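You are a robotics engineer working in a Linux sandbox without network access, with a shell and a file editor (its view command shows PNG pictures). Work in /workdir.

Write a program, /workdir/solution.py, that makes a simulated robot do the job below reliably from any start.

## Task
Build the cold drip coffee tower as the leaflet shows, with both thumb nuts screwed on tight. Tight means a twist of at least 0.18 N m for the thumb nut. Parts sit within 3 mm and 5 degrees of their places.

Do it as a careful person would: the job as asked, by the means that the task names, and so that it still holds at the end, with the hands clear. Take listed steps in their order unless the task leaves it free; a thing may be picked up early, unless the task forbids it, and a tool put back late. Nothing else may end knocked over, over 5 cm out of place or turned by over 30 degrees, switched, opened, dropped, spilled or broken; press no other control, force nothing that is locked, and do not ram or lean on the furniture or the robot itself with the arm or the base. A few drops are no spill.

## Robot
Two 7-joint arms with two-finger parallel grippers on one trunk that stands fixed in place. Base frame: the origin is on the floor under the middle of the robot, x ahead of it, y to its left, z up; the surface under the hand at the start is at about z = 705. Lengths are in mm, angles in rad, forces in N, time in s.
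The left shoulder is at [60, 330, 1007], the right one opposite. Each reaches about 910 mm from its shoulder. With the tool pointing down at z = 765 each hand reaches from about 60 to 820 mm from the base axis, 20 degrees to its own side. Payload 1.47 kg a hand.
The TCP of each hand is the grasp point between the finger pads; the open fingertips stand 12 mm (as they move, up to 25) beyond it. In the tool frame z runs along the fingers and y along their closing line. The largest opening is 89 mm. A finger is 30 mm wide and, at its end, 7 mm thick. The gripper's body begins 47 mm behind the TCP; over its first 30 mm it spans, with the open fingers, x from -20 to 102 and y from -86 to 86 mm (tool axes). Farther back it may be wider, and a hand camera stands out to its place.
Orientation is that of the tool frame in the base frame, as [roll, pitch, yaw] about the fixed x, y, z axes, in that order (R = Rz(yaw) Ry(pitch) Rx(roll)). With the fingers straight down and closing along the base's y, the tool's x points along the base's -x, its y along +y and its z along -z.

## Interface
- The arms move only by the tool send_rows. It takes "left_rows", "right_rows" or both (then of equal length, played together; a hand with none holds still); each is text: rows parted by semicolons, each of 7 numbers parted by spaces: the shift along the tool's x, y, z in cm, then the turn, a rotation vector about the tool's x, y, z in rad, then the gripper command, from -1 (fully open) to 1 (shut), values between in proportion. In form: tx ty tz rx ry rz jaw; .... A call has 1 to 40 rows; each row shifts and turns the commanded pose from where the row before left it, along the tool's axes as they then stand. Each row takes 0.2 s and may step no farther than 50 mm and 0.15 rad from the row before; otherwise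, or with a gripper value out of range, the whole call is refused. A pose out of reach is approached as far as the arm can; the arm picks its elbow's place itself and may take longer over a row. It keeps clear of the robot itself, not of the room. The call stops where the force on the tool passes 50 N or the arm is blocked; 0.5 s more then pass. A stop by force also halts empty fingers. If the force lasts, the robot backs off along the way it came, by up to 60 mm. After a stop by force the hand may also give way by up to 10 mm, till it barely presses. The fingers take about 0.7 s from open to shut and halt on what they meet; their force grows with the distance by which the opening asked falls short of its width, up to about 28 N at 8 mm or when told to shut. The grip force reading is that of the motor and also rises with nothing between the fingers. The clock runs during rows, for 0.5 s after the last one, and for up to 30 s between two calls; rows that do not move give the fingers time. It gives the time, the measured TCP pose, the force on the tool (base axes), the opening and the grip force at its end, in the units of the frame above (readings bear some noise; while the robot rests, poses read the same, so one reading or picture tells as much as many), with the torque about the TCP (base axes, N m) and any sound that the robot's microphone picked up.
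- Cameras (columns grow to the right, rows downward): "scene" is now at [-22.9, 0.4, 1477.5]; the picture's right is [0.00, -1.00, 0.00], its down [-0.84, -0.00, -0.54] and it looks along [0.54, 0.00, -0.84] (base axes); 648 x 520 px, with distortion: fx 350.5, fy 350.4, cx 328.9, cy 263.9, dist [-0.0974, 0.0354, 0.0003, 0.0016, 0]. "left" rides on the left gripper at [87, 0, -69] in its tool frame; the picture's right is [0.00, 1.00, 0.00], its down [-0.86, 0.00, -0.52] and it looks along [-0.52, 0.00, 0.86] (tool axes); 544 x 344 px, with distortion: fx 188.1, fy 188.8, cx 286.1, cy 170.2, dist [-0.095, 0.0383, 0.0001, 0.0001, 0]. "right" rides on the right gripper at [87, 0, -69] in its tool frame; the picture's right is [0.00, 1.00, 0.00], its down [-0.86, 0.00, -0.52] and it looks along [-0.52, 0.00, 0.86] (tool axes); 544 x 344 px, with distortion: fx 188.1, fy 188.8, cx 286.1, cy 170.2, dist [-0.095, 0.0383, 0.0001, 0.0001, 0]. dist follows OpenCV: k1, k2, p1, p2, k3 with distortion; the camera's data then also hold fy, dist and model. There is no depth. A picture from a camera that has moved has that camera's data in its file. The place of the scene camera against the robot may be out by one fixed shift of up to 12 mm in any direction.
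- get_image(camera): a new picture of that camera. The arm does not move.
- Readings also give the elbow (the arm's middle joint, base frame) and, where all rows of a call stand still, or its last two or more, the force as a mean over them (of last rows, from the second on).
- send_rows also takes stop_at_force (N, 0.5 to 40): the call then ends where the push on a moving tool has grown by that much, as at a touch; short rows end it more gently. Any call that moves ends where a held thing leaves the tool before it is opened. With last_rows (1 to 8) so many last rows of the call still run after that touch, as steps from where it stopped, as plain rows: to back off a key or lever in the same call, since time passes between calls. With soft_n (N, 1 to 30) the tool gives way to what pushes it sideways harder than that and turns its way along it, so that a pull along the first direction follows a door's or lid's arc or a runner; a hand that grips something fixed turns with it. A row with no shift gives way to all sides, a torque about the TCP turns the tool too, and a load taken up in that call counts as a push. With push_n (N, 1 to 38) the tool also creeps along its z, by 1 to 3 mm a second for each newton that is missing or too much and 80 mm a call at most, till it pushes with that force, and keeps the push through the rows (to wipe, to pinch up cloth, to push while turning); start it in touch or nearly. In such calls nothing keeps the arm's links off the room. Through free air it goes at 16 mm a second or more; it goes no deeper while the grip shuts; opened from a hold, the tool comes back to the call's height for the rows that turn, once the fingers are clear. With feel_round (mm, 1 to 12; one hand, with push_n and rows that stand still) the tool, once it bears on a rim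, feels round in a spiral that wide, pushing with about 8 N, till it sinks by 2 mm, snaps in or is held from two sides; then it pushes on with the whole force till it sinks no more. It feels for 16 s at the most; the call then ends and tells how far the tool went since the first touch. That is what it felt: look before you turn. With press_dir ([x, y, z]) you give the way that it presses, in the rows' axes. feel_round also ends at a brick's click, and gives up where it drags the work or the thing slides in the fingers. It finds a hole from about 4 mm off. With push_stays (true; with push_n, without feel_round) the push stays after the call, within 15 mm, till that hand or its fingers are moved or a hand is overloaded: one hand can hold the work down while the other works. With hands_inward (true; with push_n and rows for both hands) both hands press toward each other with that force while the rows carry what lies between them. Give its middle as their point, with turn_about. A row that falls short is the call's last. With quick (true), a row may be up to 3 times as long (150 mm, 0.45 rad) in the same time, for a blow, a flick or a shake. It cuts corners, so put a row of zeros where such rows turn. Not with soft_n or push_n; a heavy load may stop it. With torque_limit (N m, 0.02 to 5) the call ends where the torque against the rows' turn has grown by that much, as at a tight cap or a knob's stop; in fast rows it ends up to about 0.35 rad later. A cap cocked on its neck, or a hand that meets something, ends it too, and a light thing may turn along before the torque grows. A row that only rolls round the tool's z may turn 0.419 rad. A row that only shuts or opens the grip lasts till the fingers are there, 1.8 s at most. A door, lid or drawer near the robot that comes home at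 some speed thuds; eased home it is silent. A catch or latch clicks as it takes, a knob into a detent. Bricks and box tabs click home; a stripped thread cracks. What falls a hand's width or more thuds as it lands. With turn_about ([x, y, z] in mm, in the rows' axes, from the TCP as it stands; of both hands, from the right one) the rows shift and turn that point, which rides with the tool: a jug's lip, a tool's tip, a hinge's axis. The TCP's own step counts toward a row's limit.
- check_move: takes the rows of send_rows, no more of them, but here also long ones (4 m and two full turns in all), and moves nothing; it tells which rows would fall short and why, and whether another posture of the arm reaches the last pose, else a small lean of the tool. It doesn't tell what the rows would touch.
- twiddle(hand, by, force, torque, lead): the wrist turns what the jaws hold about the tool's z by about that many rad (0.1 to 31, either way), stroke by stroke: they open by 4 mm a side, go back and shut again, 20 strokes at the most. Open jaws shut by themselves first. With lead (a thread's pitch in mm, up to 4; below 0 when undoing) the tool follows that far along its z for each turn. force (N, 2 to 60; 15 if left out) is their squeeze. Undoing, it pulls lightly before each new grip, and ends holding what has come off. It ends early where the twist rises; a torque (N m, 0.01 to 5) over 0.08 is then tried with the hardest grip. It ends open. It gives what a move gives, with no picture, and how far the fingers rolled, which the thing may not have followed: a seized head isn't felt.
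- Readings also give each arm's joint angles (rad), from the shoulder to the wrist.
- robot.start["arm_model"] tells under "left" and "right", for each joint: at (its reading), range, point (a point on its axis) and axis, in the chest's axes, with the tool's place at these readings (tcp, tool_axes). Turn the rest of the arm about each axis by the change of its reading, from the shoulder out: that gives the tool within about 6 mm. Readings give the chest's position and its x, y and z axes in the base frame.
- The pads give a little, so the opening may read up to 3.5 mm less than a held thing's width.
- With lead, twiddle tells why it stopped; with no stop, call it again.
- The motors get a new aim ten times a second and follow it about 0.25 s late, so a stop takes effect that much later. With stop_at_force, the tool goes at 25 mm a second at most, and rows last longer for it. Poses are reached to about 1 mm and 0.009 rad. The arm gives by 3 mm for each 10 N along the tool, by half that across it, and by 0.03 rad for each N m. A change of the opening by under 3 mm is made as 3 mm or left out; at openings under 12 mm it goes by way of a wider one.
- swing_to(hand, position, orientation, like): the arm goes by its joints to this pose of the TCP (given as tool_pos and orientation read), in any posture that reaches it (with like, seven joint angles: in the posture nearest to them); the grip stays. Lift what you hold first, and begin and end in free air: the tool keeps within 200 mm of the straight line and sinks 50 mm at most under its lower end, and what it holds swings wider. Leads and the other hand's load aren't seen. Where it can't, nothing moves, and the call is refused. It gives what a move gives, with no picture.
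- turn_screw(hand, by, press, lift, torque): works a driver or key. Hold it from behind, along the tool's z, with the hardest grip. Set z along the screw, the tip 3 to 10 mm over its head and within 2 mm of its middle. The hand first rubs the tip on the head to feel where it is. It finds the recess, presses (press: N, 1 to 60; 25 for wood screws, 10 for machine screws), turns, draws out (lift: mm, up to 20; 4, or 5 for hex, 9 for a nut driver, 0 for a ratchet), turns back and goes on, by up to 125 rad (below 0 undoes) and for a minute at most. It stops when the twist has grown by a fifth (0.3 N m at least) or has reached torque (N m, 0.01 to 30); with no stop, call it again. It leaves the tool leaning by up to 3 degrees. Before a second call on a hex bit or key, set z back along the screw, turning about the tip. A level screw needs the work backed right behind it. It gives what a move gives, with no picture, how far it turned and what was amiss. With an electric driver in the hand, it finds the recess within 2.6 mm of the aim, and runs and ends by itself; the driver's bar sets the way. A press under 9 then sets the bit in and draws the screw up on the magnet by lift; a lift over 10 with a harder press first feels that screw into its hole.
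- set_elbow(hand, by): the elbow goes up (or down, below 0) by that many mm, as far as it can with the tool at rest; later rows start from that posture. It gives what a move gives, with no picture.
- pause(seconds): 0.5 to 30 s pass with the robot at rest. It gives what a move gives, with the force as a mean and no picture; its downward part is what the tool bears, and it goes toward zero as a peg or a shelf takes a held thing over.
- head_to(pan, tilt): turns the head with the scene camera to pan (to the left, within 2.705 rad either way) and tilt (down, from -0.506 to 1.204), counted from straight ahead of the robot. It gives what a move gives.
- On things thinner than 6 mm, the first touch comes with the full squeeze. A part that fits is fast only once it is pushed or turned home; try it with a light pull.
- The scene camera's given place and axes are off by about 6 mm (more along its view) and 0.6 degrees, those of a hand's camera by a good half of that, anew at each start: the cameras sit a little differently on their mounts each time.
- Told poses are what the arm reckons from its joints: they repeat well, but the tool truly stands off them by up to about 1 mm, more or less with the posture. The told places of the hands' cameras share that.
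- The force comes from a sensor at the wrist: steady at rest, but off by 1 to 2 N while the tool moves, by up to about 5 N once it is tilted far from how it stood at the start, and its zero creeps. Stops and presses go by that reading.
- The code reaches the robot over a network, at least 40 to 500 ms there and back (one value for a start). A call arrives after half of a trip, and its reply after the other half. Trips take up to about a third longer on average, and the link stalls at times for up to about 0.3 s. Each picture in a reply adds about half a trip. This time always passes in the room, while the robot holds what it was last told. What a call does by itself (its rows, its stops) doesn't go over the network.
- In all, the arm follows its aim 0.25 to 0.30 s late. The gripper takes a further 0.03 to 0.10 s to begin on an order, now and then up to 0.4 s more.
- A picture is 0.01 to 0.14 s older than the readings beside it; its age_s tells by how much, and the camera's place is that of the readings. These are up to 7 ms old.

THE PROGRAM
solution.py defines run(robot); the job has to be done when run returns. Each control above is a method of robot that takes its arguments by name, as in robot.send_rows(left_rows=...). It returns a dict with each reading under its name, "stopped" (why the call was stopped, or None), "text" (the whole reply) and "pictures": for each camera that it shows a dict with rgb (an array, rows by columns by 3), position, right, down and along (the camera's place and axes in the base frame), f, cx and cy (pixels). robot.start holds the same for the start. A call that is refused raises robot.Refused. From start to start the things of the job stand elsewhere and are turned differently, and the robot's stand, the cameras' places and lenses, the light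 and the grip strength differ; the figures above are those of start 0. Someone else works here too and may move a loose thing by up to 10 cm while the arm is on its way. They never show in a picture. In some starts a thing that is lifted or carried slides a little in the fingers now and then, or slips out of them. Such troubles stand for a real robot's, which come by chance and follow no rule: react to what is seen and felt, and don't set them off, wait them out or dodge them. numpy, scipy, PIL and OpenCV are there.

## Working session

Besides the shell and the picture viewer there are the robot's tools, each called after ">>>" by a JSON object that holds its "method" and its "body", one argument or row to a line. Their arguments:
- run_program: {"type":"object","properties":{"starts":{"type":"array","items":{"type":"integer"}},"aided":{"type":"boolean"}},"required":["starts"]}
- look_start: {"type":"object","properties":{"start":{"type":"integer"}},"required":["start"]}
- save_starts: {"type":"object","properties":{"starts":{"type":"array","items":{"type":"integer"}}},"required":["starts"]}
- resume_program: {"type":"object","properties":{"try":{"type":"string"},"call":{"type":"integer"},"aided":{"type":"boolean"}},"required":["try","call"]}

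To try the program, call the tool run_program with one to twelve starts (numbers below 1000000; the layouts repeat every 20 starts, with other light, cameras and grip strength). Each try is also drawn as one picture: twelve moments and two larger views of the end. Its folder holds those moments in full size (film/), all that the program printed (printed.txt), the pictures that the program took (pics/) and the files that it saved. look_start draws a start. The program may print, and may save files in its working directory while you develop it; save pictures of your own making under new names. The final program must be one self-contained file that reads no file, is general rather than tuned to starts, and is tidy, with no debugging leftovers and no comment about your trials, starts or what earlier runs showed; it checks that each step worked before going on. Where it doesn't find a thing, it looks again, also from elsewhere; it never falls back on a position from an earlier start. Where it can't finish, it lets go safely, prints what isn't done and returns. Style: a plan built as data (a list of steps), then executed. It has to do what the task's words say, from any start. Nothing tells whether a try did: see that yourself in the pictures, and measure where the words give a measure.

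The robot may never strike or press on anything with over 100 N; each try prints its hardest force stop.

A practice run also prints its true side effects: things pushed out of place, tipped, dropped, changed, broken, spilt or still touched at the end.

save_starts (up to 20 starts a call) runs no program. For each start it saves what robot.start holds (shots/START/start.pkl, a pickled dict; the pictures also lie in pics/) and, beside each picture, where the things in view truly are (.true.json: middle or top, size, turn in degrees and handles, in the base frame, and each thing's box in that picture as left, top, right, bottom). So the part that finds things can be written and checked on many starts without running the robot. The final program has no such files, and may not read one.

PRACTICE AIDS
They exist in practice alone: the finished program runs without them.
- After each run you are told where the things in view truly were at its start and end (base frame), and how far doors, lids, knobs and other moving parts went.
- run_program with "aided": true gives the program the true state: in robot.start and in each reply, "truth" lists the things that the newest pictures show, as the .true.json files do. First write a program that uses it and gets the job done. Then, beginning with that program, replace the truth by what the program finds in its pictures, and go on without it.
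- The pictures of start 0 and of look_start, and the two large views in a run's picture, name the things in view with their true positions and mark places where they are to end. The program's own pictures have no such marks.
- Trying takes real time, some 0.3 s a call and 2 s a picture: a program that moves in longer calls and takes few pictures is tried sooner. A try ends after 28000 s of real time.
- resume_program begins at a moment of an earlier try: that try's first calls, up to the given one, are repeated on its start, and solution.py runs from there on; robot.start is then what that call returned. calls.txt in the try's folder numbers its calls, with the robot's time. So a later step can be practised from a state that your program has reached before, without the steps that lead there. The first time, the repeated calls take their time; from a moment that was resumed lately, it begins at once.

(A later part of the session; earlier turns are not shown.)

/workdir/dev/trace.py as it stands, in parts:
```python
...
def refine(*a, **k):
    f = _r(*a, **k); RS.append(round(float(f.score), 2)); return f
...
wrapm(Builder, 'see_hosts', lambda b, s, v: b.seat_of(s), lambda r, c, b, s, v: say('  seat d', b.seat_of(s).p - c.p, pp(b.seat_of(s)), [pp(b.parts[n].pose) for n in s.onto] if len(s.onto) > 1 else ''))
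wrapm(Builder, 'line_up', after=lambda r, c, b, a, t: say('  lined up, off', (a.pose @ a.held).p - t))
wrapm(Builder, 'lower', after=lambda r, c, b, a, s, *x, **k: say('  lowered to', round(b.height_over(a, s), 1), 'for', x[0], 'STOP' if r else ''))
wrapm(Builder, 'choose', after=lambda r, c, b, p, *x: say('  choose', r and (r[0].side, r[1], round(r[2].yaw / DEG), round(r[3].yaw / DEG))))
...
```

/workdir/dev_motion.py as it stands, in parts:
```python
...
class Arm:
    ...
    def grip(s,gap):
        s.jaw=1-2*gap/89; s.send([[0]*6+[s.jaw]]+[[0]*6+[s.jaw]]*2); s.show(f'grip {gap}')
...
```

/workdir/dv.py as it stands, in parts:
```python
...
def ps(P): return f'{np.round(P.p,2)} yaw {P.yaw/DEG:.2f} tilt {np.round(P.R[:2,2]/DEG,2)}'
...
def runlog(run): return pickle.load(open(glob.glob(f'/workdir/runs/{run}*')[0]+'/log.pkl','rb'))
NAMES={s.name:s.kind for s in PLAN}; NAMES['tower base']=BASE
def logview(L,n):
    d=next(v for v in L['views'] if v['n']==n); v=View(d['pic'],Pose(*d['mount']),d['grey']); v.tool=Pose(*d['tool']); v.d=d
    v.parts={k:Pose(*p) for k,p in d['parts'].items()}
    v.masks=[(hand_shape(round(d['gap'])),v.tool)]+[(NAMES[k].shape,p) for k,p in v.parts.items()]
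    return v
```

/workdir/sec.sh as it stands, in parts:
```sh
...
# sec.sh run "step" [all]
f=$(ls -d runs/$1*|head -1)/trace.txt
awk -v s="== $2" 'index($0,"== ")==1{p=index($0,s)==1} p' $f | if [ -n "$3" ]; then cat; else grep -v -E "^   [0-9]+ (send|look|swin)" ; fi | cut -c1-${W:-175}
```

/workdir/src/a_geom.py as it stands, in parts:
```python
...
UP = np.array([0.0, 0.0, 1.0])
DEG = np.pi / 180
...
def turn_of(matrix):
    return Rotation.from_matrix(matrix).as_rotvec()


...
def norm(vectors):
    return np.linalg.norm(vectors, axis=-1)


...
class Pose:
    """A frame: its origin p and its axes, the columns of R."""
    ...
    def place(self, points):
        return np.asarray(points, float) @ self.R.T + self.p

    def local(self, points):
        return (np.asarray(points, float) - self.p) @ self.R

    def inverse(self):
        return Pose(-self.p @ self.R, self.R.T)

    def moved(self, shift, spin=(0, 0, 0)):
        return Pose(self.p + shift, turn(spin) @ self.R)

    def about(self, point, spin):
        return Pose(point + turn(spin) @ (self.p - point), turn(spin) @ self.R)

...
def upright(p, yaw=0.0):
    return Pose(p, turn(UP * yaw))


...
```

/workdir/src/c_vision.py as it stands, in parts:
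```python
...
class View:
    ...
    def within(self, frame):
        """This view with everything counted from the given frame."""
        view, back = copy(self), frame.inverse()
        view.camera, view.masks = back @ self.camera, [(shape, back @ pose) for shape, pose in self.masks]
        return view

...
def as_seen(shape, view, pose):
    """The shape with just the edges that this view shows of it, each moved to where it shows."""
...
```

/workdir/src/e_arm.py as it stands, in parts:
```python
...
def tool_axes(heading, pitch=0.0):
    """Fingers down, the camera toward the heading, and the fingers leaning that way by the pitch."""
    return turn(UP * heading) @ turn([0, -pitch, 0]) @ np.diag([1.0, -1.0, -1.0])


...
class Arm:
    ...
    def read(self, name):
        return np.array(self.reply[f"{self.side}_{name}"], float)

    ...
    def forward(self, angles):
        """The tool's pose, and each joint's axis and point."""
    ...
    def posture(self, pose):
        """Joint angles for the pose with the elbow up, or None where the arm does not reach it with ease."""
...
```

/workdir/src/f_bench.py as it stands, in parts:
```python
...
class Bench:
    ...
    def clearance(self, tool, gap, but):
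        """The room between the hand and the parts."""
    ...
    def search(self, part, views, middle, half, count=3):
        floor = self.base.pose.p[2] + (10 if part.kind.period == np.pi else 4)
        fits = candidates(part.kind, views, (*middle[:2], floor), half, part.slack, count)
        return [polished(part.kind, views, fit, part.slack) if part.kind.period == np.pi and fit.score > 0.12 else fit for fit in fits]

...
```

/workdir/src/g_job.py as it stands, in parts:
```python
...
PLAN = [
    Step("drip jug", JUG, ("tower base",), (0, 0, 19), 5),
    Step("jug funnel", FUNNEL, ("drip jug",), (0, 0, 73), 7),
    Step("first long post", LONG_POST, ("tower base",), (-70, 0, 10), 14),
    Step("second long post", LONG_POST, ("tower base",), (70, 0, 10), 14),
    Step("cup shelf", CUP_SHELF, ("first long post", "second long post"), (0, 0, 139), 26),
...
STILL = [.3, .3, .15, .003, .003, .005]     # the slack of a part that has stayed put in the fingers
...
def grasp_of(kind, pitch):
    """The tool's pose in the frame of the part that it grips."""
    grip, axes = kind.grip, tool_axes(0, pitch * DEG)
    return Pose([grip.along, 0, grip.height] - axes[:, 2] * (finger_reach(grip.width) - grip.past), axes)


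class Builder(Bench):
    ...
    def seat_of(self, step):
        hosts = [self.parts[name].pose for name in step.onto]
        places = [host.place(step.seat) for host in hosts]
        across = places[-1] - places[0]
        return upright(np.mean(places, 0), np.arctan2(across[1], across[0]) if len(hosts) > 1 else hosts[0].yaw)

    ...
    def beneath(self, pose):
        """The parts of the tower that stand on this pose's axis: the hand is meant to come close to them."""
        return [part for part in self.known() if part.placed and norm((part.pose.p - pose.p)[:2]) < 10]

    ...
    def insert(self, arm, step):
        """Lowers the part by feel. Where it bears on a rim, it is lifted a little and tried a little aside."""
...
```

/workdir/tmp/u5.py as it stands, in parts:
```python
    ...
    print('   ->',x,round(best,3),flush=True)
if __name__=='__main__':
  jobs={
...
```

```bash
cd /workdir && cat >> dv.py <<'EOF'
class Fake:
    def __init__(s,L): s.start=L['model']
def rebuilt(run,name):
    L=runlog(run); b=Builder(Fake(L)); st=L['states'][name]
    for k,(p,R,placed) in st['parts'].items(): b.parts[k].pose,b.parts[k].placed=Pose(p,R),placed
    return b,next(s for s in PLAN if s.name==name)
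EOF
cat > tmp/v1.py <<'EOF'
import sys; sys.path.insert(0,'/workdir')
from dv import *
for run in ('024_start3','024_start4'):
    b,step=rebuilt(run,'cup shelf'); part=b.parts[step.name]; seat=b.seat_of(step); arm=b.arms[1]
    print(run,ps(part.pose),ps(seat))
    for pose,rise in ((part.pose,60),(seat,51)):
        for spin in (0,np.pi):
            t=pose@upright((0,0,0),spin); tool=t@grasp_of(part.kind,0)
            print('  ',round(t.yaw/DEG),[round(b.clearance(tool.moved(UP*up),46,[part]+b.beneath(pose)),1) for up in (0,25,50,80)],[arm.posture(tool.moved(UP*up)) is not None for up in (0,rise)])
    L=runlog(run); v=logview(L,L['views'][-1]['n'])
EOF
python3 tmp/v1.py; python3 - <<'EOF'
import cv2,glob
ims=[cv2.imread(sorted(glob.glob(f'/workdir/runs/024_start{s}/pics/*scene.png'))[0])[130:400,250:648] for s in (3,4)]
import numpy as np
cv2.imwrite('/workdir/tmp/a.png',cv2.resize(np.hstack(ims),None,fx=1.7,fy=1.7,interpolation=cv2.INTER_CUBIC))
EOF
```

```text
024_start3 [ 353.83 -392.19  712.62] yaw 92.81 tilt [-11.93  -0.6 ] [ 491.5  -140.84  853.43] yaw 99.57 tilt [0. 0.]
   93 [100.0, 100.0, 100.0, 100.0] [False, False]
   -87 [np.float64(85.4), np.float64(99.7), 100.0, 100.0] [False, True]
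   100 [np.float64(12.7), np.float64(17.4), np.float64(32.0), 100.0] [True, True]
   -80 [np.float64(12.7), np.float64(17.4), np.float64(31.9), 100.0] [True, True]
024_start4 [ 361.11 -390.76  717.  ] yaw 50.96 tilt [-11.48   1.43] [ 493.94 -154.58  853.47] yaw 91.69 tilt [0. 0.]
   51 [np.float64(50.9), np.float64(59.8), np.float64(76.2), 100.0] [False, True]
   -129 [100.0, 100.0, 100.0, 100.0] [False, False]
   92 [np.float64(12.7), np.float64(17.3), np.float64(32.1), 100.0] [True, True]
   -88 [np.float64(12.6), np.float64(17.4), np.float64(31.8), 100.0] [True, True]
```

View /workdir/tmp/a.png

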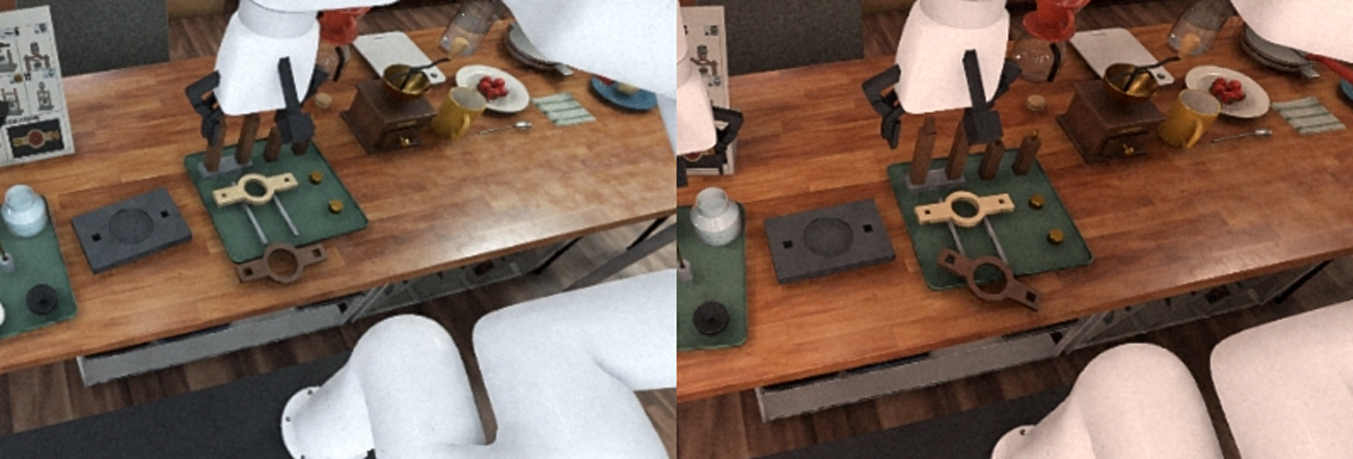

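```bash
cd /workdir && cat > tmp/v2.py <<'EOF'
import sys; sys.path.insert(0,'/workdir')
from dv import *
def tr(v,name,near):
    T=[t for t in v.d['truth'] if t['name'].split()[-1]==name.split()[-1] and norm(np.array(t['centre'])-near)<40]
    return T and T[0]
R=[]
for run in sys.argv[1:]:
  for dd in sorted(glob.glob(f'/workdir/runs/{run}*')):
    run=dd.split('/')[-1]; L=runlog(run); V=L['views']
    for i,d in enumerate(V):
        name=d['holds']
        if not name or V[i-1]['holds']: continue
        kind=NAMES[name]; grip=kind.grip; v0=logview(L,d['n']); w0=v0.within(v0.tool)
        held0=refine(kind.shape,[w0],v0.tool.inverse()@v0.parts[name],STILL,spans=(2,1.5,1.5)).pose
        seen=as_seen(kind.shape,w0,held0)
        mid=[0,0,kind.shape.height/2]; t0=tr(v0,name,v0.tool.place(held0.place(mid)))
        if not t0: continue
        b0=v0.tool.local(t0['centre'])-held0.place(mid); A=held0.R.T
        for j,d in enumerate(V[i+1:i+4]):
            if d['holds']!=name: break
            v=logview(L,d['n']); w=v.within(v.tool); w.masks=[m for m in w.masks if m[0] is not kind.shape]; down=-v.tool.R[2]; pads=held0.place((grip.along,0,grip.height))
            still=refine(seen,[w],held0,STILL,spans=(2,1.5,1.5))
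            fits=[refine(seen,[w],held0.about(pads,[0,s,0]).moved(down*k),[.7,.3,.2+max(grip.sinks)/6,.003,.02,.005],spans=(3,2,1.5,1.5)) for k in grip.sinks for s in (0,-.06,.06)]
            f=max(fits,key=lambda fit: fit.score * (1 - 1.5 * norm(turn_of(fit.pose.R @ held0.R.T)))); t=tr(v,name,v.tool.place(held0.place(mid)))
            if not t: continue
            td=A@(v.tool.local(t['centre'])-b0-held0.place(mid)); fd=A@(f.pose.place(mid)-held0.place(mid))
            if f.score>1.07*still.score or norm(td)>2.2 or t['tilt']>0:
                print(run[4:],name,j,'still %.2f best %.2f r %.2f'%(still.score,f.score,f.score/still.score),'d',np.round(fd,1),np.round(turn_of(A@f.pose.R)/DEG,1),'true',np.round(td,1),t['tilt'])
EOF
time python3 tmp/v2.py 018 024
```

```text
start0 first long post 1 still 0.68 best 0.68 r 1.00 d [ 0.1 -0.  -0. ] [ 0.  -0.1  0. ] true [ 0.6 -0.5 -0.1] 1
start0 cup shelf 0 still 0.70 best 0.70 r 1.00 d [ 0.1  0.1 -0.2] [-0.  -0.2 -0.1] true [-0.1 -0.4  0.1] 1
start0 cup shelf 1 still 0.68 best 0.69 r 1.02 d [ 0.1  0.  -0.1] [ 0.  -0.2 -0. ] true [-0.6 -1.  -0.2] 1
start0 cup shelf 2 still 0.65 best 0.65 r 1.01 d [0.2 0.1 0.1] [-0.  -0.1 -0. ] true [-0.2 -0.8  0.3] 1
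start0 grounds cup 1 still 0.64 best 0.65 r 1.01 d [-0.1 -0.   0.1] [-0.   0.2  0. ] true [ 0.8 -0.1 -0.4] 1
start0 sieve disc 0 still 0.48 best 0.51 r 1.06 d [ 0.1 -0.1  0.8] [0.  0.9 0. ] true [0.2 0.7 0.1] 1
start0 sieve disc 1 still 0.55 best 0.59 r 1.06 d [ 0.6 -0.1  0.5] [-0.  -0.3 -0. ] true [0.5 0.4 0.4] 1
start0 sieve disc 2 still 0.55 best 0.58 r 1.04 d [ 0.5 -0.1  0.5] [-0.  -0.3 -0. ] true [0.1 0.2 0. ] 1
start0 cup lid 0 still 0.63 best 0.64 r 1.02 d [-0.  -0.1  0.4] [ 0.   0.3 -0. ] true [ 1.2 -0.3 -0.2] 1
start0 cup lid 1 still 0.74 best 0.75 r 1.01 d [-0.  -0.   0.5] [-0.   0.1  0. ] true [ 0.7  0.7 -0.1] 1
start0 cup lid 2 still 0.72 best 0.74 r 1.02 d [ 0.  -0.1  0.5] [-0.   0.3  0. ] true [ 0.2  0.2 -0.3] 1
start0 first short post 1 still 0.69 best 0.69 r 1.00 d [-0.1 -0.  -0. ] [-0. -0. -0.] true [ 1.3 -2.1 -0. ] 0
start0 first short post 2 still 0.69 best 0.69 r 1.00 d [-0.1  0.  -0. ] [ 0.  -0.1 -0. ] true [ 1.3 -1.8 -0.5] 0
start0 flask shelf 0 still 0.84 best 0.84 r 1.01 d [ 0.2  0.  -0.1] [-0.  -0.2  0. ] true [-0.2  0.7  0.5] 1
start0 flask shelf 1 still 0.85 best 0.85 r 1.01 d [0.2 0.1 0. ] [-0.  -0.2 -0. ] true [-1.1  0.5 -0.3] 1
start0 flask shelf 2 still 0.87 best 0.88 r 1.01 d [ 0.1  0.1 -0.1] [-0.  -0.1 -0. ] true [-0.9 -0.1  0.2] 1
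start0 valve needle 0 still 0.37 best 0.37 r 1.01 d [-0.1 -0.1  0. ] [ 0.  -0.1 -0. ] true [ 0.8  0.3 -0.3] 1
start0 valve needle 1 still 0.47 best 0.47 r 1.00 d [-0.2 -0.1 -0. ] [ 0.  -0.1 -0. ] true [ 1.1  0.2 -0.2] 1
start0 valve needle 2 still 0.38 best 0.38 r 1.01 d [-0.1 -0.1 -0. ] [ 0.  -0.1 -0. ] true [ 0.5  1.  -0.1] 1
start0 flask lid 0 still 0.53 best 0.54 r 1.02 d [ 0.1 -0.1 -0.2] [ 0.  -0.5  0. ] true [-0.6  0.1 -0.4] 1
start0 flask lid 1 still 0.60 best 0.62 r 1.02 d [ 0.2  0.1 -0.2] [ 0.  -0.5 -0. ] true [ 0.3  0.2 -0.2] 1
start15 jug funnel 0 still 0.70 best 0.71 r 1.01 d [-0.1 -0.   0.2] [ 0.   0.2 -0. ] true [-0.1 -0.4 -0.5] 1
start15 first long post 1 still 0.73 best 0.74 r 1.02 d [0.1 0.  0.1] [-0.   0.3 -0. ] true [ 1.   1.3 -0.6] 1
start15 cup shelf 0 still 0.65 best 0.65 r 1.01 d [-0.3  0.  -0.2] [-0.   0.1  0. ] true [0.6 0.1 0.2] 1
start15 sieve disc 0 still 0.57 best 0.58 r 1.01 d [-0.2  0.1 -0.1] [ 0.   0.3 -0. ] true [-0.3 -0.2  0.1] 1
start15 sieve disc 1 still 0.42 best 0.45 r 1.08 d [1.2 0.1 1.1] [ 0.  0. -0.] true [-0.2  0.4  0.6] 1
start15 sieve disc 2 still 0.46 best 0.51 r 1.11 d [-1.6  0.1 -0.9] [ 0.   1.8 -0. ] true [-0.3 -0.3  0.5] 1
start15 cup lid 0 still 0.64 best 0.66 r 1.02 d [ 0.  -0.1  0.4] [ 0.   0.3 -0. ] true [ 0.4 -0.1  0.3] 1
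start15 cup lid 1 still 0.71 best 0.72 r 1.02 d [ 0.1 -0.   0.5] [-0.   0.5  0. ] true [0.5 0.3 0.4] 1
start15 first short post 2 still 0.50 best 0.57 r 1.15 d [ 0.   0.  -3.6] [-0.1  0.1 -0.1] true [ 1.1  1.5 -3.5] 0
start2 first long post 1 still 0.67 best 0.68 r 1.01 d [ 0.6 -0.1  0.8] [ 0.   0.3 -0. ] true [ 0.3  2.5 -0.9] 0
start2 second long post 0 still 0.65 best 0.70 r 1.08 d [-0.4 -0.   0.7] [-0.1 -0.3 -0. ] true [ 1.   0.8 -0.8] 0
start3 jug funnel 0 still 0.54 best 0.59 r 1.10 d [-0.  -0.3  0.9] [ 0.   0.2 -0. ] true [-0.5  0.1  0. ] 0
start4 first long post 1 still 0.78 best 0.79 r 1.01 d [ 0.1  0.1 -0. ] [ 0.  -0.2  0. ] true [ 1.3 -2.2 -0.9] 1
start4 second long post 0 still 0.74 best 0.77 r 1.03 d [ 0.1 -0.  -0. ] [ 0.  -0.2  0. ] true [-1.9 -1.1 -0.1] 0
start4 second long post 2 still 0.69 best 0.70 r 1.02 d [-0.2 -0.  -0.2] [ 0.  -0.1  0. ] true [-1.8 -1.3 -0. ] 0
start5 drip jug 0 still 0.76 best 0.76 r 1.00 d [-0. -0.  0.] [ 0.   0.1 -0. ] true [ 0.8  0.4 -0.1] 1
start5 jug funnel 0 still 0.59 best 0.64 r 1.08 d [-0.1 -0.3  0.9] [ 0.   0.2 -0. ] true [ 0.8 -0.3 -0.5] 0
start5 jug funnel 1 still 0.58 best 0.64 r 1.11 d [-0.1 -0.3  1.1] [ 0.   0.2 -0. ] true [0.4 0.3 0.1] 0
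start5 jug funnel 2 still 0.59 best 0.66 r 1.11 d [-0.1 -0.2  1.1] [ 0.   0.2 -0. ] true [0.4 0.1 0.1] 0
start5 cup shelf 0 still 0.68 best 0.68 r 1.00 d [-0.1 -0.  -0. ] [ 0.  -0.1  0. ] true [ 0.1 -0.1  0.1] 1
start5 cup shelf 1 still 0.64 best 0.64 r 1.01 d [-0.1  0.  -0. ] [-0.  -0.1  0. ] true [ 0.7  0.3 -0.3] 1
start5 cup shelf 2 still 0.65 best 0.65 r 1.00 d [-0.1  0.   0.1] [-0.  0.  0.] true [ 0.3 -0.4  0.1] 1
start5 grounds cup 1 still 0.71 best 0.71 r 1.01 d [-0.1  0.  -0. ] [ 0.   0.2 -0. ] true [ 0.2 -0.5 -0. ] 1
start5 grounds cup 2 still 0.67 best 0.67 r 1.01 d [-0.1 -0.  -0. ] [ 0.   0.3 -0. ] true [ 0.2 -1.   0.5] 1
start5 sieve disc 0 still 0.58 best 0.60 r 1.03 d [ 0.5 -0.1  0.8] [-0.   0.5 -0. ] true [0.4 0.  0.4] 1
start5 sieve disc 1 still 0.59 best 0.61 r 1.03 d [ 0.3 -0.   0.3] [ 0.  -0.3  0. ] true [ 1.1  0.3 -0.5] 1
start5 sieve disc 2 still 0.59 best 0.62 r 1.04 d [ 0.4 -0.1  0.5] [-0.  -0.3  0. ] true [ 0.7  0.6 -0.3] 1
start5 second short post 0 still 0.48 best 0.48 r 1.00 d [0. 0. 0.] [0.  0.1 0. ] true [-1.2 -0.4 -0.3] 1
start5 second short post 1 still 0.43 best 0.47 r 1.12 d [ 1.8 -0.1  0.1] [-0.  -3.2 -0.1] true [-0.7 -0.9 -0.6] 0
start5 flask shelf 0 still 0.74 best 0.75 r 1.01 d [0.2 0.  0. ] [-0.  -0.1  0. ] true [-1.1 -1.1 -0.7] 1
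start5 flask shelf 1 still 0.73 best 0.74 r 1.01 d [ 0.1 -0.  -0.1] [-0.  -0.2  0. ] true [-0.  -1.  -0.7] 1
start5 flask shelf 2 still 0.77 best 0.78 r 1.01 d [ 0.1  0.  -0. ] [-0.  -0.1  0. ] true [-1.1 -0.7 -0.1] 1
start5 first thumb nut 0 still 0.60 best 0.65 r 1.08 d [-0.8 -0.  -0.7] [-0.   0.2 -0. ] true [ 0.7 -0.2  0.5] 0
start5 water flask 1 still 0.69 best 0.70 r 1.01 d [ 0.  -0.   0.3] [-0.   0.1  0. ] true [-0.5 -0.2 -0.1] 1
start5 valve needle 0 still 0.45 best 0.45 r 1.01 d [0.2 0.1 0.1] [ 0. -0. -0.] true [ 0.1 -0.5 -0. ] 1
start5 valve needle 1 still 0.46 best 0.46 r 1.00 d [0.1 0.1 0. ] [-0.   0.1  0. ] true [ 0.2 -0.1 -0.5] 1
start5 valve needle 2 still 0.55 best 0.55 r 1.00 d [0.1 0.2 0. ] [ 0.  0. -0.] true [ 0.3 -1.3 -0.4] 1
start6 jug funnel 0 still 0.66 best 0.67 r 1.01 d [-0.2 -0.  -0.2] [-0.  0.  0.] true [-0.1  0.1  0.4] 1
start6 first long post 0 still 0.70 best 0.73 r 1.04 d [ 0.5 -0.   0.8] [-0.   0.2 -0. ] true [ 0.7  0.3 -0.5] 1
start6 second long post 0 still 0.71 best 0.72 r 1.00 d [-0.2  0.  -0.4] [-0.  -0.1  0. ] true [-1.1 -0.8 -0.9] 1
start6 second long post 2 still 0.69 best 0.69 r 1.01 d [-0.1  0.   0. ] [0.  0.1 0. ] true [-1.3 -0.6 -0.7] 1
start6 cup shelf 1 still 0.67 best 0.69 r 1.02 d [-0.1 -0.  -0.3] [ 0.  -0.2  0. ] true [ 1.2 -0.  -0.5] 1
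start6 sieve disc 0 still 0.51 best 0.58 r 1.14 d [ 0.8 -0.2  0.4] [-0.  2.  0.] true [ 0.  -0.1 -2.3] 1
start6 sieve disc 1 still 0.49 best 0.55 r 1.13 d [ 1.  -0.2 -0.6] [-0.1  1.1  0. ] true [-0.5  0.3 -1.9] 1
start6 sieve disc 2 still 0.45 best 0.53 r 1.20 d [ 0.9 -0.2 -0.7] [-0.1  0.9  0. ] true [ 0.1  0.  -2.2] 1
start6 first short post 0 still 0.62 best 0.65 r 1.06 d [-0.1 -0.1  0.2] [0.  0.6 0. ] true [-1.4 -1.3 -0.8] 1
start6 first short post 1 still 0.60 best 0.60 r 1.00 d [ 0.1 -0.1  0.3] [-0.   0.4 -0. ] true [-1.6 -1.8 -0.9] 0
start6 first short post 2 still 0.60 best 0.60 r 1.00 d [ 0.1 -0.1  0.3] [ 0.   0.5 -0. ] true [-1.4 -1.6 -0.9] 0
start6 second short post 0 still 0.33 best 0.45 r 1.36 d [-0.   0.1 -3.9] [-0.   0.2  0. ] true [-1.  -0.2 -5. ] 0
start6 second short post 1 still 0.37 best 0.52 r 1.39 d [ 0.1  0.1 -3.7] [-0.1  0.4 -0. ] true [-1.2 -0.5 -4.8] 0
start6 second short post 2 still 0.39 best 0.51 r 1.32 d [-0.1  0.  -4. ] [-0.1  0.1 -0. ] true [-1.  -0.2 -4.6] 0
start6 flask shelf 0 still 0.73 best 0.73 r 1.01 d [ 0.2  0.  -0.1] [ 0.  -0.2  0.1] true [ 0.5  0.3 -0.4] 1
start6 flask shelf 1 still 0.77 best 0.77 r 1.00 d [ 0.2 -0.   0.1] [ 0.  -0.   0.1] true [-0.2  0.5  0. ] 1
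start6 flask shelf 2 still 0.76 best 0.76 r 1.00 d [ 0.2 -0.   0.1] [0.  0.1 0.1] true [0.  0.6 0.1] 1
start6 second thumb nut 0 still 0.74 best 0.77 r 1.05 d [-0.7  0.  -0.6] [-0.   0.6 -0. ] true [-0.4 -0.4  0.2] 1
start6 second thumb nut 1 still 0.81 best 0.83 r 1.02 d [-0.6  0.  -0.5] [-0.   0.5 -0. ] true [-1.1  0.3 -0.5] 1
start6 valve needle 0 still 0.60 best 0.60 r 1.00 d [ 0.  -0.1  0. ] [-0. -0.  0.] true [-0.5 -0.3 -0.3] 1
start8 first long post 1 still 0.67 best 0.67 r 1.00 d [0.1 0.  0.3] [0.  0.2 0. ] true [-0.8  0.5 -0.2] 1
start8 second long post 2 still 0.61 best 0.61 r 1.00 d [-0.  -0.1  0.1] [-0.   0.1 -0. ] true [1.1 1.  0. ] 1
start8 cup shelf 0 still 0.65 best 0.65 r 1.00 d [0.  0.  0.2] [0.  0.1 0. ] true [ 0.1 -1.  -0.8] 1
start8 cup shelf 1 still 0.63 best 0.65 r 1.02 d [-0.   0.   0.3] [ 0.   0.3 -0. ] true [-0.1 -0.4 -0.2] 1
start8 cup shelf 2 still 0.67 best 0.68 r 1.02 d [-0.2  0.1  0.1] [ 0.   0.3 -0.1] true [-0.7 -0.5 -0.5] 1
start8 grounds cup 1 still 0.71 best 0.71 r 1.00 d [-0.  -0.1 -0. ] [-0.  0.  0.] true [0.5 0.1 0.1] 1
start8 grounds cup 2 still 0.69 best 0.69 r 1.00 d [-0.1 -0.1 -0. ] [-0.   0.1  0. ] true [1.4 0.1 0.1] 1
start8 sieve disc 0 still 0.44 best 0.44 r 1.00 d [-0.3  0.  -0.6] [-0.  -0.1 -0. ] true [0.6 0.3 0.7] 2
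start8 sieve disc 1 still 0.47 best 0.47 r 1.01 d [ 0.  -0.  -0.1] [-0.  -0.2 -0. ] true [ 0.5 -0.4 -0. ] 1
start8 sieve disc 2 still 0.44 best 0.44 r 1.02 d [0.1 0.  0.1] [-0.  -0.2 -0. ] true [ 0.4 -0.2  0.4] 1
start8 first short post 0 still 0.69 best 0.69 r 1.00 d [-0.3 -0.  -0.2] [-0.  -0.2 -0.1] true [ 0.7  1.7 -0.1] 1
start8 first short post 1 still 0.70 best 0.70 r 1.00 d [-0.1  0.  -0. ] [ 0.  -0.1 -0. ] true [ 0.1  2.2 -0. ] 1
start8 first short post 2 still 0.67 best 0.67 r 1.00 d [-0.1  0.  -0. ] [-0.1 -0.1 -0. ] true [-0.1  1.9 -0.1] 1
start8 second short post 1 still 0.51 best 0.57 r 1.11 d [0.9 0.  0.1] [ 0.  -2.8 -0. ] true [ 1.2  0.5 -0.1] 0
start8 flask shelf 0 still 0.75 best 0.76 r 1.02 d [ 0.1  0.  -0.4] [ 0.  -0.3  0.1] true [0.2 2.5 0.8] 0
start8 flask shelf 1 still 0.75 best 0.75 r 1.00 d [ 0.2  0.  -0.2] [ 0.  -0.2  0.1] true [ 0.2  2.7 -0.1] 0
start8 flask shelf 2 still 0.75 best 0.76 r 1.01 d [ 0.2  0.1 -0.2] [ 0.  -0.3  0.1] true [0.1 2.2 0.7] 1
start8 water flask 1 still 0.60 best 0.60 r 1.00 d [ 0.  -0.1 -0. ] [-0.   0.1  0. ] true [-0.2  0.6  0.1] 1
start8 valve needle 0 still 0.57 best 0.58 r 1.02 d [0.1 0.  0.1] [ 0.  -0.1 -0. ] true [0.3 0.2 0. ] 1
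start8 valve needle 1 still 0.58 best 0.58 r 1.00 d [-0.  -0.1  0. ] [ 0. -0. -0.] true [-0.2  0.4 -0.4] 1
start8 valve needle 2 still 0.56 best 0.57 r 1.01 d [-0.  -0.1  0. ] [-0.  -0.1  0. ] true [ 0.1 -0.5 -0.1] 1
start8 flask lid 0 still 0.59 best 0.59 r 1.00 d [-0.  -0.1  0.1] [-0.  -0.3 -0. ] true [1.1 0.7 0.2] 1
real	0m33.878s
user	0m33.527s
sys	0m0.397s
```

```bash
cd /workdir && cat > tmp/v3.py <<'EOF'
import sys,re; sys.path.insert(0,'/workdir')
from dv import *
def cases(runs):
  for run in runs:
   for dd in sorted(glob.glob(f'/workdir/runs/{run}*')):
    run=dd.split('/')[-1]; L=runlog(run); V=L['views']; T=open(dd+'/trace.txt').read()
    for i,d in enumerate(V):
        name=d['holds']
        if not name or V[i-1]['holds'] or not ('post' in name or 'shelf' in name): continue
        if len(V)<i+4 or V[i+3]['holds']!=name: continue
        sec=T.split('== '+name)[1].split('\n== ')[0].splitlines()
        k=[j for j,l in enumerate(sec) if 'lowered to' in l and float(l.split()[2])<4]
        if not k: continue
        j=[j for j in range(k[0]) if 'lined up' in sec[j]][-1]
        line=[l for l in sec[:j] if ' send ' in l][-1]
        p=np.array(re.search(r'\[([^\]]*)\]',line).group(1).split(),float)
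        p2=np.array(re.search(r'\[([^\]]*)\]',sec[k[0]-1]).group(1).split(),float)
        yield run,name,[logview(L,V[i+j]['n']) for j in range(4)],(p+p2)/2,sum('lined up' in l for l in sec[:k[0]])
def near(shape,pt,r):
    s=copy(shape)
    def edges(eye):
        p,t=shape.edges(eye); k=np.min([norm(p-q) for q in pt],0)<r; return p[k],t[k]
    s.edges=edges; return s
def est(name,vs,p,mode):
    step=next(s for s in PLAN if s.name==name); kind=step.kind; v0=vs[0]
    held=refine(kind.shape,[v0.within(v0.tool)],v0.tool.inverse()@v0.parts[name],STILL,spans=(2,1.5,1.5)).pose
    hosts=[vs[1].parts[n] for n in step.onto]; hk=[NAMES[n] for n in step.onto]
    if 'r' in mode:
        held=refine(kind.shape,[v.within(v.tool) for v in vs[1:]],held,[.5,.5,.15,.005,.005,.005],spans=(2,1.5,1.5)).pose
    if 'R' in mode:
        held=refine(kind.shape,[v.within(v.tool) for v in vs[1:]],held,[.3,.3,.15,.002,.002,.005],spans=(2,1.5,1.5)).pose
    if 'h' in mode: hosts=[refine(k.shape,vs[1:],h,[2,2,.3,.003,.003,.02],spans=(3,2,1.5,1.5)).pose for k,h in zip(hk,hosts)]
    if 'H' in mode: hosts=[refine(k.shape,vs[1:],h,[.4,.4,.05,.001,.001,.005],spans=(2,1.5,1.5)).pose for k,h in zip(hk,hosts)]
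    if 'n' in mode: hosts=[refine(near(k.shape,[np.array(step.seat)+[0,0,step.depth]],35),vs[1:],h,[1,1,.03,.0001,.0001,.002],spans=(2,1.5,1.5)).pose for k,h in zip(hk,hosts)]
    seat=np.mean([h.place(step.seat) for h in hosts],0)
    tool=Pose(p,vs[3].tool.R); off=(tool@held).p-seat
    return (off@upright((0,0,0),tool.yaw).R)[:2]
if __name__=='__main__':
    modes=['','h','rh','Rh','H','rH','n','rn','Rn']; R={}
    for run,name,vs,p,n in cases(sys.argv[1:]):
        e=[est(name,vs,p,m) for m in modes]; R.setdefault(' '.join(name.split()[-2:]),[]).append(e)
        print(run[4:],name,n,' '.join('%s(%.1f %.1f)'%(m,*x) for m,x in zip(modes,e)))
    for k,e in R.items():
        e=np.array(e); print(k); print('  mean',' '.join('%s(%.1f %.1f)'%(m,*x) for m,x in zip(modes,e.mean(0)))); print('  std ',' '.join('%s(%.1f %.1f)'%(m,*x) for m,x in zip(modes,e.std(0))))
EOF
time python3 tmp/v3.py 018 024
```

```text
start0 first long post 1 (-0.2 0.1) h(0.3 -0.5) rh(-0.0 -0.8) Rh(0.1 -0.7) H(0.3 -0.5) rH(-0.1 -0.8) n(0.2 -0.7) rn(-0.2 -1.0) Rn(-0.0 -0.9)
start0 second long post 3 (0.1 -0.4) h(0.0 -0.5) rh(0.3 -0.7) Rh(0.2 -0.7) H(-0.0 -0.5) rH(0.3 -0.7) n(-0.1 -0.9) rn(0.1 -1.1) Rn(0.0 -1.0)
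start0 cup shelf 1 (0.4 -0.8) h(1.0 -0.9) rh(0.4 -0.9) Rh(0.6 -0.9) H(0.8 -0.9) rH(0.2 -0.9) n(0.7 -0.9) rn(0.1 -0.9) Rn(0.3 -0.9)
start0 first short post 11 (-0.2 -0.3) h(1.5 -0.9) rh(1.8 -0.9) Rh(1.6 -0.9) H(-0.0 -0.8) rH(0.3 -0.7) n(1.3 -0.9) rn(1.7 -0.8) Rn(1.4 -0.8)
start0 second short post 1 (1.6 -0.1) h(0.5 -0.3) rh(0.3 -0.2) Rh(0.1 -0.3) H(0.8 -0.2) rH(0.6 -0.1) n(0.5 -0.4) rn(0.3 -0.3) Rn(0.1 -0.4)
start0 flask shelf 1 (0.9 -0.1) h(0.9 -0.1) rh(0.3 0.1) Rh(0.5 0.1) H(0.9 -0.1) rH(0.4 0.1) n(0.9 -0.1) rn(0.4 0.1) Rn(0.5 0.1)
start15 first long post 3 (-0.9 -0.5) h(-0.8 0.3) rh(-0.5 0.2) Rh(-0.6 0.3) H(-0.9 0.3) rH(-0.6 0.2) n(-1.3 -0.1) rn(-1.0 -0.2) Rn(-1.1 -0.2)
start15 second long post 1 (0.6 0.7) h(0.8 1.0) rh(0.5 0.8) Rh(0.6 0.9) H(0.8 1.0) rH(0.6 0.8) n(0.6 0.5) rn(0.4 0.4) Rn(0.5 0.4)
start15 cup shelf 1 (0.3 0.4) h(0.3 0.4) rh(-0.1 0.6) Rh(0.1 0.5) H(0.3 0.4) rH(-0.1 0.6) n(0.3 0.4) rn(-0.1 0.6) Rn(0.1 0.5)
start15 first short post 2 (0.8 1.8) h(0.3 1.1) rh(-0.1 1.1) Rh(0.1 1.1) H(0.5 1.3) rH(0.1 1.3) n(0.4 1.1) rn(-0.1 1.2) Rn(0.1 1.1)
start2 first long post 1 (0.1 -0.4) h(-0.3 1.0) rh(-0.6 0.8) Rh(-0.6 0.8) H(-0.4 0.9) rH(-0.7 0.8) n(-0.2 0.4) rn(-0.5 0.2) Rn(-0.6 0.2)
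start2 second long post 2 (-0.5 2.0) h(0.1 1.2) rh(-0.7 1.2) Rh(-0.5 1.2) H(0.2 1.2) rH(-0.6 1.2) n(0.2 1.1) rn(-0.6 1.1) Rn(-0.4 1.0)
start3 first long post 1 (-0.2 -0.5) h(-0.2 -1.0) rh(-0.7 -1.2) Rh(-0.6 -1.1) H(-0.1 -1.0) rH(-0.6 -1.2) n(-0.1 -1.2) rn(-0.6 -1.4) Rn(-0.5 -1.4)
start3 second long post 16 (-1.5 -2.0) h(-1.3 -2.1) rh(-1.0 -2.3) Rh(-1.2 -2.2) H(-1.3 -2.1) rH(-0.9 -2.3) n(-1.6 -2.2) rn(-1.3 -2.3) Rn(-1.5 -2.3)
start4 first long post 2 (-0.3 -0.5) h(0.4 -0.6) rh(0.8 -0.2) Rh(0.6 -0.3) H(0.3 -0.6) rH(0.7 -0.2) n(0.4 -0.6) rn(0.8 -0.2) Rn(0.6 -0.3)
start4 second long post 1 (0.1 -0.4) h(-0.3 -1.6) rh(-0.4 -1.9) Rh(-0.4 -1.8) H(-0.2 -1.6) rH(-0.3 -1.9) n(-0.2 -2.4) rn(-0.3 -2.7) Rn(-0.3 -2.6)
start5 first long post 6 (0.0 -1.2) h(-0.2 -1.1) rh(-0.4 -1.4) Rh(-0.3 -1.4) H(-0.2 -1.1) rH(-0.4 -1.3) n(-0.4 -1.2) rn(-0.6 -1.5) Rn(-0.5 -1.4)
start5 second long post 2 (-0.4 -0.0) h(-0.6 -0.1) rh(-0.6 -0.2) Rh(-0.7 -0.2) H(-0.6 -0.1) rH(-0.6 -0.3) n(-0.6 0.1) rn(-0.6 -0.1) Rn(-0.7 -0.1)
start5 cup shelf 1 (0.6 -0.3) h(1.0 -0.3) rh(0.6 -0.5) Rh(0.7 -0.4) H(0.9 -0.3) rH(0.5 -0.5) n(0.9 -0.2) rn(0.5 -0.5) Rn(0.6 -0.4)
start5 first short post 1 (-1.0 -0.8) h(-0.4 -1.0) rh(-0.4 -1.0) Rh(-0.5 -1.1) H(-0.7 -1.0) rH(-0.7 -1.0) n(-0.5 -1.0) rn(-0.4 -1.1) Rn(-0.5 -1.1)
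start5 second short post 1 (-0.2 -0.1) h(-0.3 -0.7) rh(-0.5 -0.8) Rh(-0.5 -0.7) H(-0.3 -0.5) rH(-0.5 -0.6) n(-0.5 -0.9) rn(-0.7 -1.0) Rn(-0.6 -0.9)
start5 flask shelf 1 (-0.7 -0.3) h(-0.6 -0.5) rh(-0.7 -0.5) Rh(-0.6 -0.4) H(-0.6 -0.5) rH(-0.7 -0.5) n(-0.6 -0.5) rn(-0.7 -0.5) Rn(-0.6 -0.5)
start6 first long post 2 (-0.8 -0.2) h(-0.4 -0.4) rh(0.2 -0.0) Rh(-0.1 -0.2) H(-0.3 -0.6) rH(0.3 -0.2) n(-0.3 -0.4) rn(0.3 0.0) Rn(0.0 -0.1)
start6 second long post 1 (0.4 -0.7) h(-0.0 -0.8) rh(-0.2 -0.6) Rh(-0.2 -0.7) H(0.1 -0.8) rH(-0.1 -0.6) n(0.0 -1.5) rn(-0.1 -1.3) Rn(-0.1 -1.4)
start6 cup shelf 1 (0.2 0.5) h(0.6 -0.1) rh(0.1 0.2) Rh(0.2 0.1) H(0.4 0.0) rH(-0.0 0.3) n(0.4 -0.1) rn(-0.1 0.1) Rn(0.0 0.1)
start6 first short post 1 (0.1 -0.5) h(-0.6 -0.9) rh(-1.0 -1.2) Rh(-0.8 -1.2) H(-0.0 -0.8) rH(-0.4 -1.0) n(-0.4 -0.9) rn(-0.8 -1.1) Rn(-0.6 -1.1)
start6 second short post 1 (0.8 -0.2) h(0.6 -1.1) rh(0.8 -1.4) Rh(0.7 -1.4) H(0.7 -1.0) rH(0.9 -1.2) n(0.5 -1.2) rn(0.7 -1.5) Rn(0.6 -1.5)
start6 flask shelf 6 (-1.3 -0.4) h(-1.2 -0.4) rh(-1.3 -0.7) Rh(-1.2 -0.6) H(-1.2 -0.4) rH(-1.3 -0.7) n(-1.1 -0.4) rn(-1.2 -0.7) Rn(-1.1 -0.6)
start8 first long post 1 (-0.5 -0.4) h(-0.8 -0.4) rh(-1.3 0.1) Rh(-1.1 -0.0) H(-0.7 -0.3) rH(-1.3 0.2) n(-1.1 -0.7) rn(-1.7 -0.1) Rn(-1.5 -0.3)
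start8 second long post 2 (-1.4 0.6) h(-0.5 1.6) rh(-1.0 1.1) Rh(-0.8 1.2) H(-0.6 1.6) rH(-1.1 1.1) n(-0.6 1.1) rn(-1.1 0.6) Rn(-0.9 0.8)
start8 cup shelf 1 (-0.5 0.3) h(-0.3 0.3) rh(-0.7 0.7) Rh(-0.5 0.5) H(-0.3 0.3) rH(-0.7 0.7) n(-0.3 0.3) rn(-0.7 0.7) Rn(-0.5 0.6)
start8 first short post 1 (-1.4 -1.0) h(-0.3 0.6) rh(-0.5 0.5) Rh(-0.6 0.6) H(-1.1 -0.5) rH(-1.3 -0.6) n(-0.4 -0.2) rn(-0.6 -0.3) Rn(-0.6 -0.3)
start8 second short post 1 (1.0 0.6) h(0.4 0.7) rh(0.2 0.7) Rh(-0.1 0.8) H(0.6 0.8) rH(0.4 0.8) n(0.4 0.5) rn(0.2 0.5) Rn(-0.1 0.6)
start8 flask shelf 4 (0.9 0.9) h(1.2 1.0) rh(0.9 1.3) Rh(1.0 1.2) H(1.2 1.0) rH(0.8 1.3) n(1.2 1.1) rn(0.9 1.3) Rn(1.0 1.2)
long post
  mean (-0.3 -0.2) h(-0.2 -0.3) rh(-0.4 -0.3) Rh(-0.3 -0.3) H(-0.2 -0.3) rH(-0.3 -0.3) n(-0.3 -0.5) rn(-0.4 -0.6) Rn(-0.4 -0.6)
  std  (0.6 0.8) h(0.5 1.0) rh(0.6 1.0) Rh(0.5 1.0) H(0.5 1.0) rH(0.6 1.0) n(0.6 1.0) rn(0.6 1.0) Rn(0.6 1.0)
cup shelf
  mean (0.2 0.0) h(0.5 -0.1) rh(0.1 0.0) Rh(0.2 -0.0) H(0.4 -0.1) rH(-0.0 0.0) n(0.4 -0.1) rn(-0.1 0.0) Rn(0.1 -0.0)
  std  (0.4 0.5) h(0.5 0.5) rh(0.4 0.6) Rh(0.4 0.6) H(0.4 0.5) rH(0.4 0.6) n(0.4 0.5) rn(0.4 0.6) Rn(0.4 0.5)
short post
  mean (0.2 -0.0) h(0.2 -0.3) rh(0.1 -0.3) Rh(0.0 -0.3) H(0.0 -0.3) rH(-0.1 -0.4) n(0.1 -0.4) rn(0.0 -0.5) Rn(-0.0 -0.5)
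  std  (0.9 0.8) h(0.6 0.8) rh(0.8 0.9) Rh(0.7 0.9) H(0.6 0.8) rH(0.7 0.8) n(0.6 0.7) rn(0.7 0.8) Rn(0.7 0.8)
flask shelf
  mean (-0.0 0.0) h(0.1 0.0) rh(-0.2 0.0) Rh(-0.1 0.1) H(0.1 0.0) rH(-0.2 0.0) n(0.1 0.0) rn(-0.2 0.1) Rn(-0.1 0.1)
  std  (1.0 0.5) h(1.0 0.6) rh(0.9 0.8) Rh(0.9 0.7) H(1.0 0.6) rH(0.8 0.8) n(1.0 0.6) rn(0.8 0.8) Rn(0.8 0.7)
real	0m18.025s
user	0m17.990s
sys	0m0.219s
```

```bash
cd /workdir && cat > tmp/v4.py <<'EOF'
import sys; sys.path.insert(0,'/workdir')
from dv import *
b,step=rebuilt('024_start3','cup shelf')
for arm in b.arms[1:]:
    print(arm.model['range'].T)
    q=arm.posture(Pose([480,-200,850],tool_axes(0,20*DEG))); T,ax,pt=arm.forward(q); print(q); print(T.local(pt)); print(pt)
EOF
python3 tmp/v4.py; python3 - <<'EOF'
import cv2,glob,numpy as np
f=sorted(glob.glob('/workdir/runs/024_start5/film/*'))
print(f)
ims=[cv2.imread(x) for x in (f[0],f[2],f[8],f[10])]
cv2.imwrite('/workdir/tmp/a.png',np.vstack([np.hstack([i[:520,:648] for i in ims[:2]]),np.hstack([i[:520,:648] for i in ims[2:]])]))
EOF
```

```text
[[-3.05 -2.02 -3.05 -0.05 -3.05 -1.66 -3.05]
 [ 3.05  2.06  3.05  3.16  3.05  3.11  3.05]]
[ 0.29 -0.06  0.    2.61 -0.38  0.27  0.64]
[[-340.99  129.81 -291.19]
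 [-340.99  129.81 -291.19]
 [-255.85  134.64 -571.45]
 [-207.72  119.39 -557.16]
 [ -60.89   45.43 -246.8 ]
 [ -60.89   45.43 -246.8 ]
 [   0.03   -0.   -149.8 ]]
[[  60.   -329.9  1007.  ]
 [  60.   -329.9  1007.  ]
 [  44.14 -334.76 1299.48]
 [  94.25 -319.51 1302.51]
 [ 338.39 -245.52 1061.11]
 [ 338.39 -245.52 1061.11]
 [ 428.81 -200.08  990.8 ]]
['/workdir/runs/024_start5/film/00_0s.png', '/workdir/runs/024_start5/film/01_35s.png', '/workdir/runs/024_start5/film/02_111s.png', '/workdir/runs/024_start5/film/03_159s.png', '/workdir/runs/024_start5/film/04_222s.png', '/workdir/runs/024_start5/film/05_308s.png', '/workdir/runs/024_start5/film/06_478s.png', '/workdir/runs/024_start5/film/07_666s.png', '/workdir/runs/024_start5/film/08_826s.png', '/workdir/runs/024_start5/film/09_969s.png', '/workdir/runs/024_start5/film/10_1198s.png', '/workdir/runs/024_start5/film/11_1366s.png']
```

View /workdir/tmp/a.png

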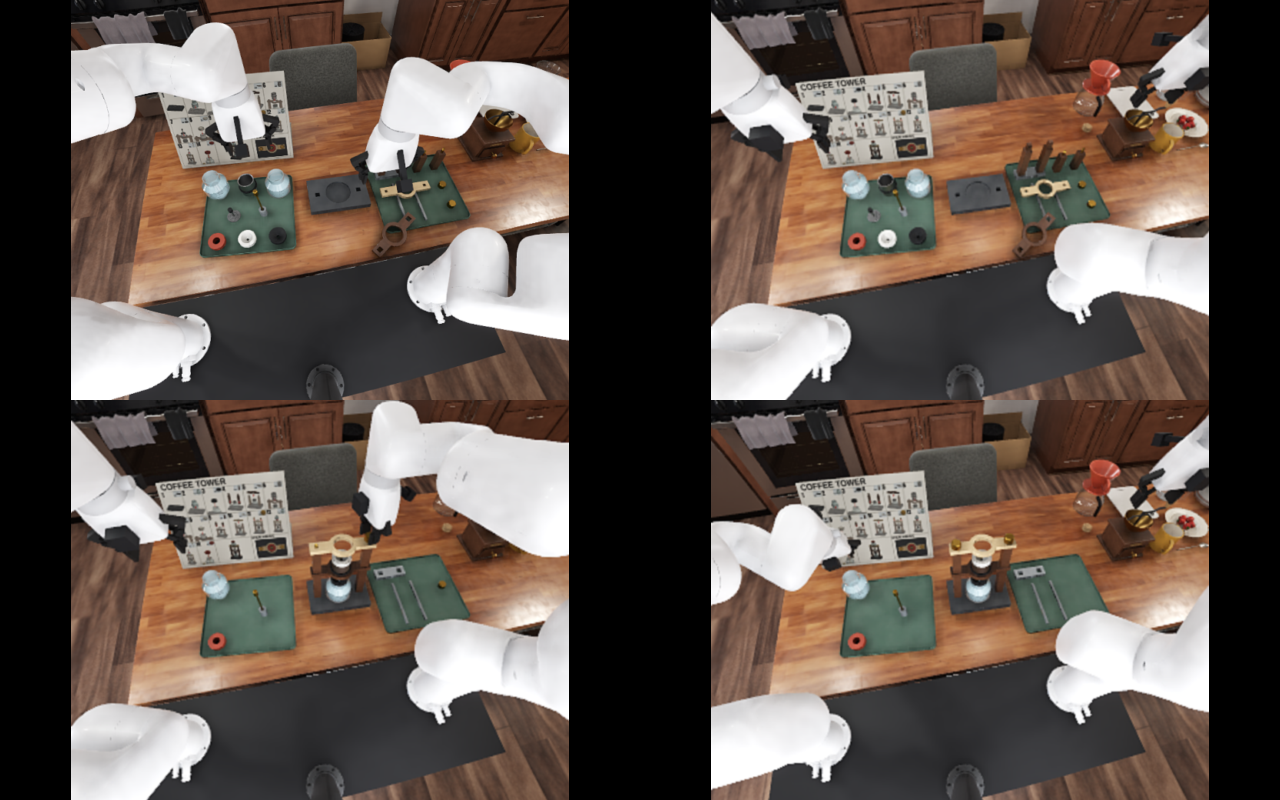

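```bash
cd /workdir && for f in runs/018*/trace.txt runs/024*/trace.txt; do awk '/^==/{n=$2" "$3" "$4} /placed/{sub(/ at.*/,"",n); match($0,/\] \[[0-9.]+\]/); print n, substr($0,RSTART+3,RLENGTH-4)}' $f; done | sed 's/first //;s/second //' | awk '{k=$1" "$2; a[k]=a[k]" "$NF} END{for(k in a) print k,a[k]}'; cat dev/scan.py; grep -n "check_move" -r dev_motion.py dev tmp/*.py | head -3; ls runs/003*; 
```

```text
flask lid  0.53 0.57 0.58 0.55
water flask  0.51 0.56 0.59 0.47
flask shelf  0.61 0.61 0.57 0.61
cup lid  0.7 0.64 0.69 0.49 0.75
valve needle  0.4 0.44 0.37 0.36
grounds cup  0.52 0.53 0.55 0.52 0.48
jug funnel  0.58 0.58 0.56 0.55 0.53 0.58 0.6 0.57
drip jug  0.63 0.63 0.65 0.65 0.66 0.65 0.64 0.67
short post  0.34 0.48 0.34 0.46 0.34 0.5 0.28 0.41
thumb nut  0.46 0.53 0.49 0.52 0.6 0.59 0.53 0.43
sieve disc  0.14 0.09 0.12 0.17 0.14
cup shelf  0.34 0.43 0.31 0.31 0.32
long post  0.39 0.58 0.43 0.54 0.47 0.56 0.46 0.5 0.37 0.56 0.5 0.56 0.4 0.58 0.43 0.5
import pickle
def run(robot):
    np.set_printoptions(precision=1, suppress=True, linewidth=200)
    L = pickle.load(open('/workdir/runs/011_start1/log.pkl', 'rb')) if False else None
    class S:
        start = {**MODEL, **robot.start}; send_rows = robot.send_rows; get_image = robot.get_image
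    a = Arm(S, 'right'); a.opening = 0.0; a.send([np.zeros(6)]); a.look()
    P0 = a.pose; out = [f'P0 {P0.p}']
    cur = np.zeros(3)
    for dx, dy in [(x, 0) for x in (-4, -3, -2, -1, 0, 1, 2, 3)] + [(-1, y) for y in (-3, -2, -1, 1, 2, 3)]:
        a.shift(P0.p + [dx, dy, 0] - a.pose.p)
        s = a.shift(UP * -10, 1.0, stop_at_force=8); a.look()
        out.append(f'{dx} {dy} at {a.pose.p - P0.p} F {a.force} T {a.read("ft_torque") * 1000} {bool(s)}')
        a.shift(UP * (P0.p[2] - a.pose.p[2]), 5)
    print('\n'.join(out))
calls.txt
film
film.png
pics
printed.txt
solution.py
```

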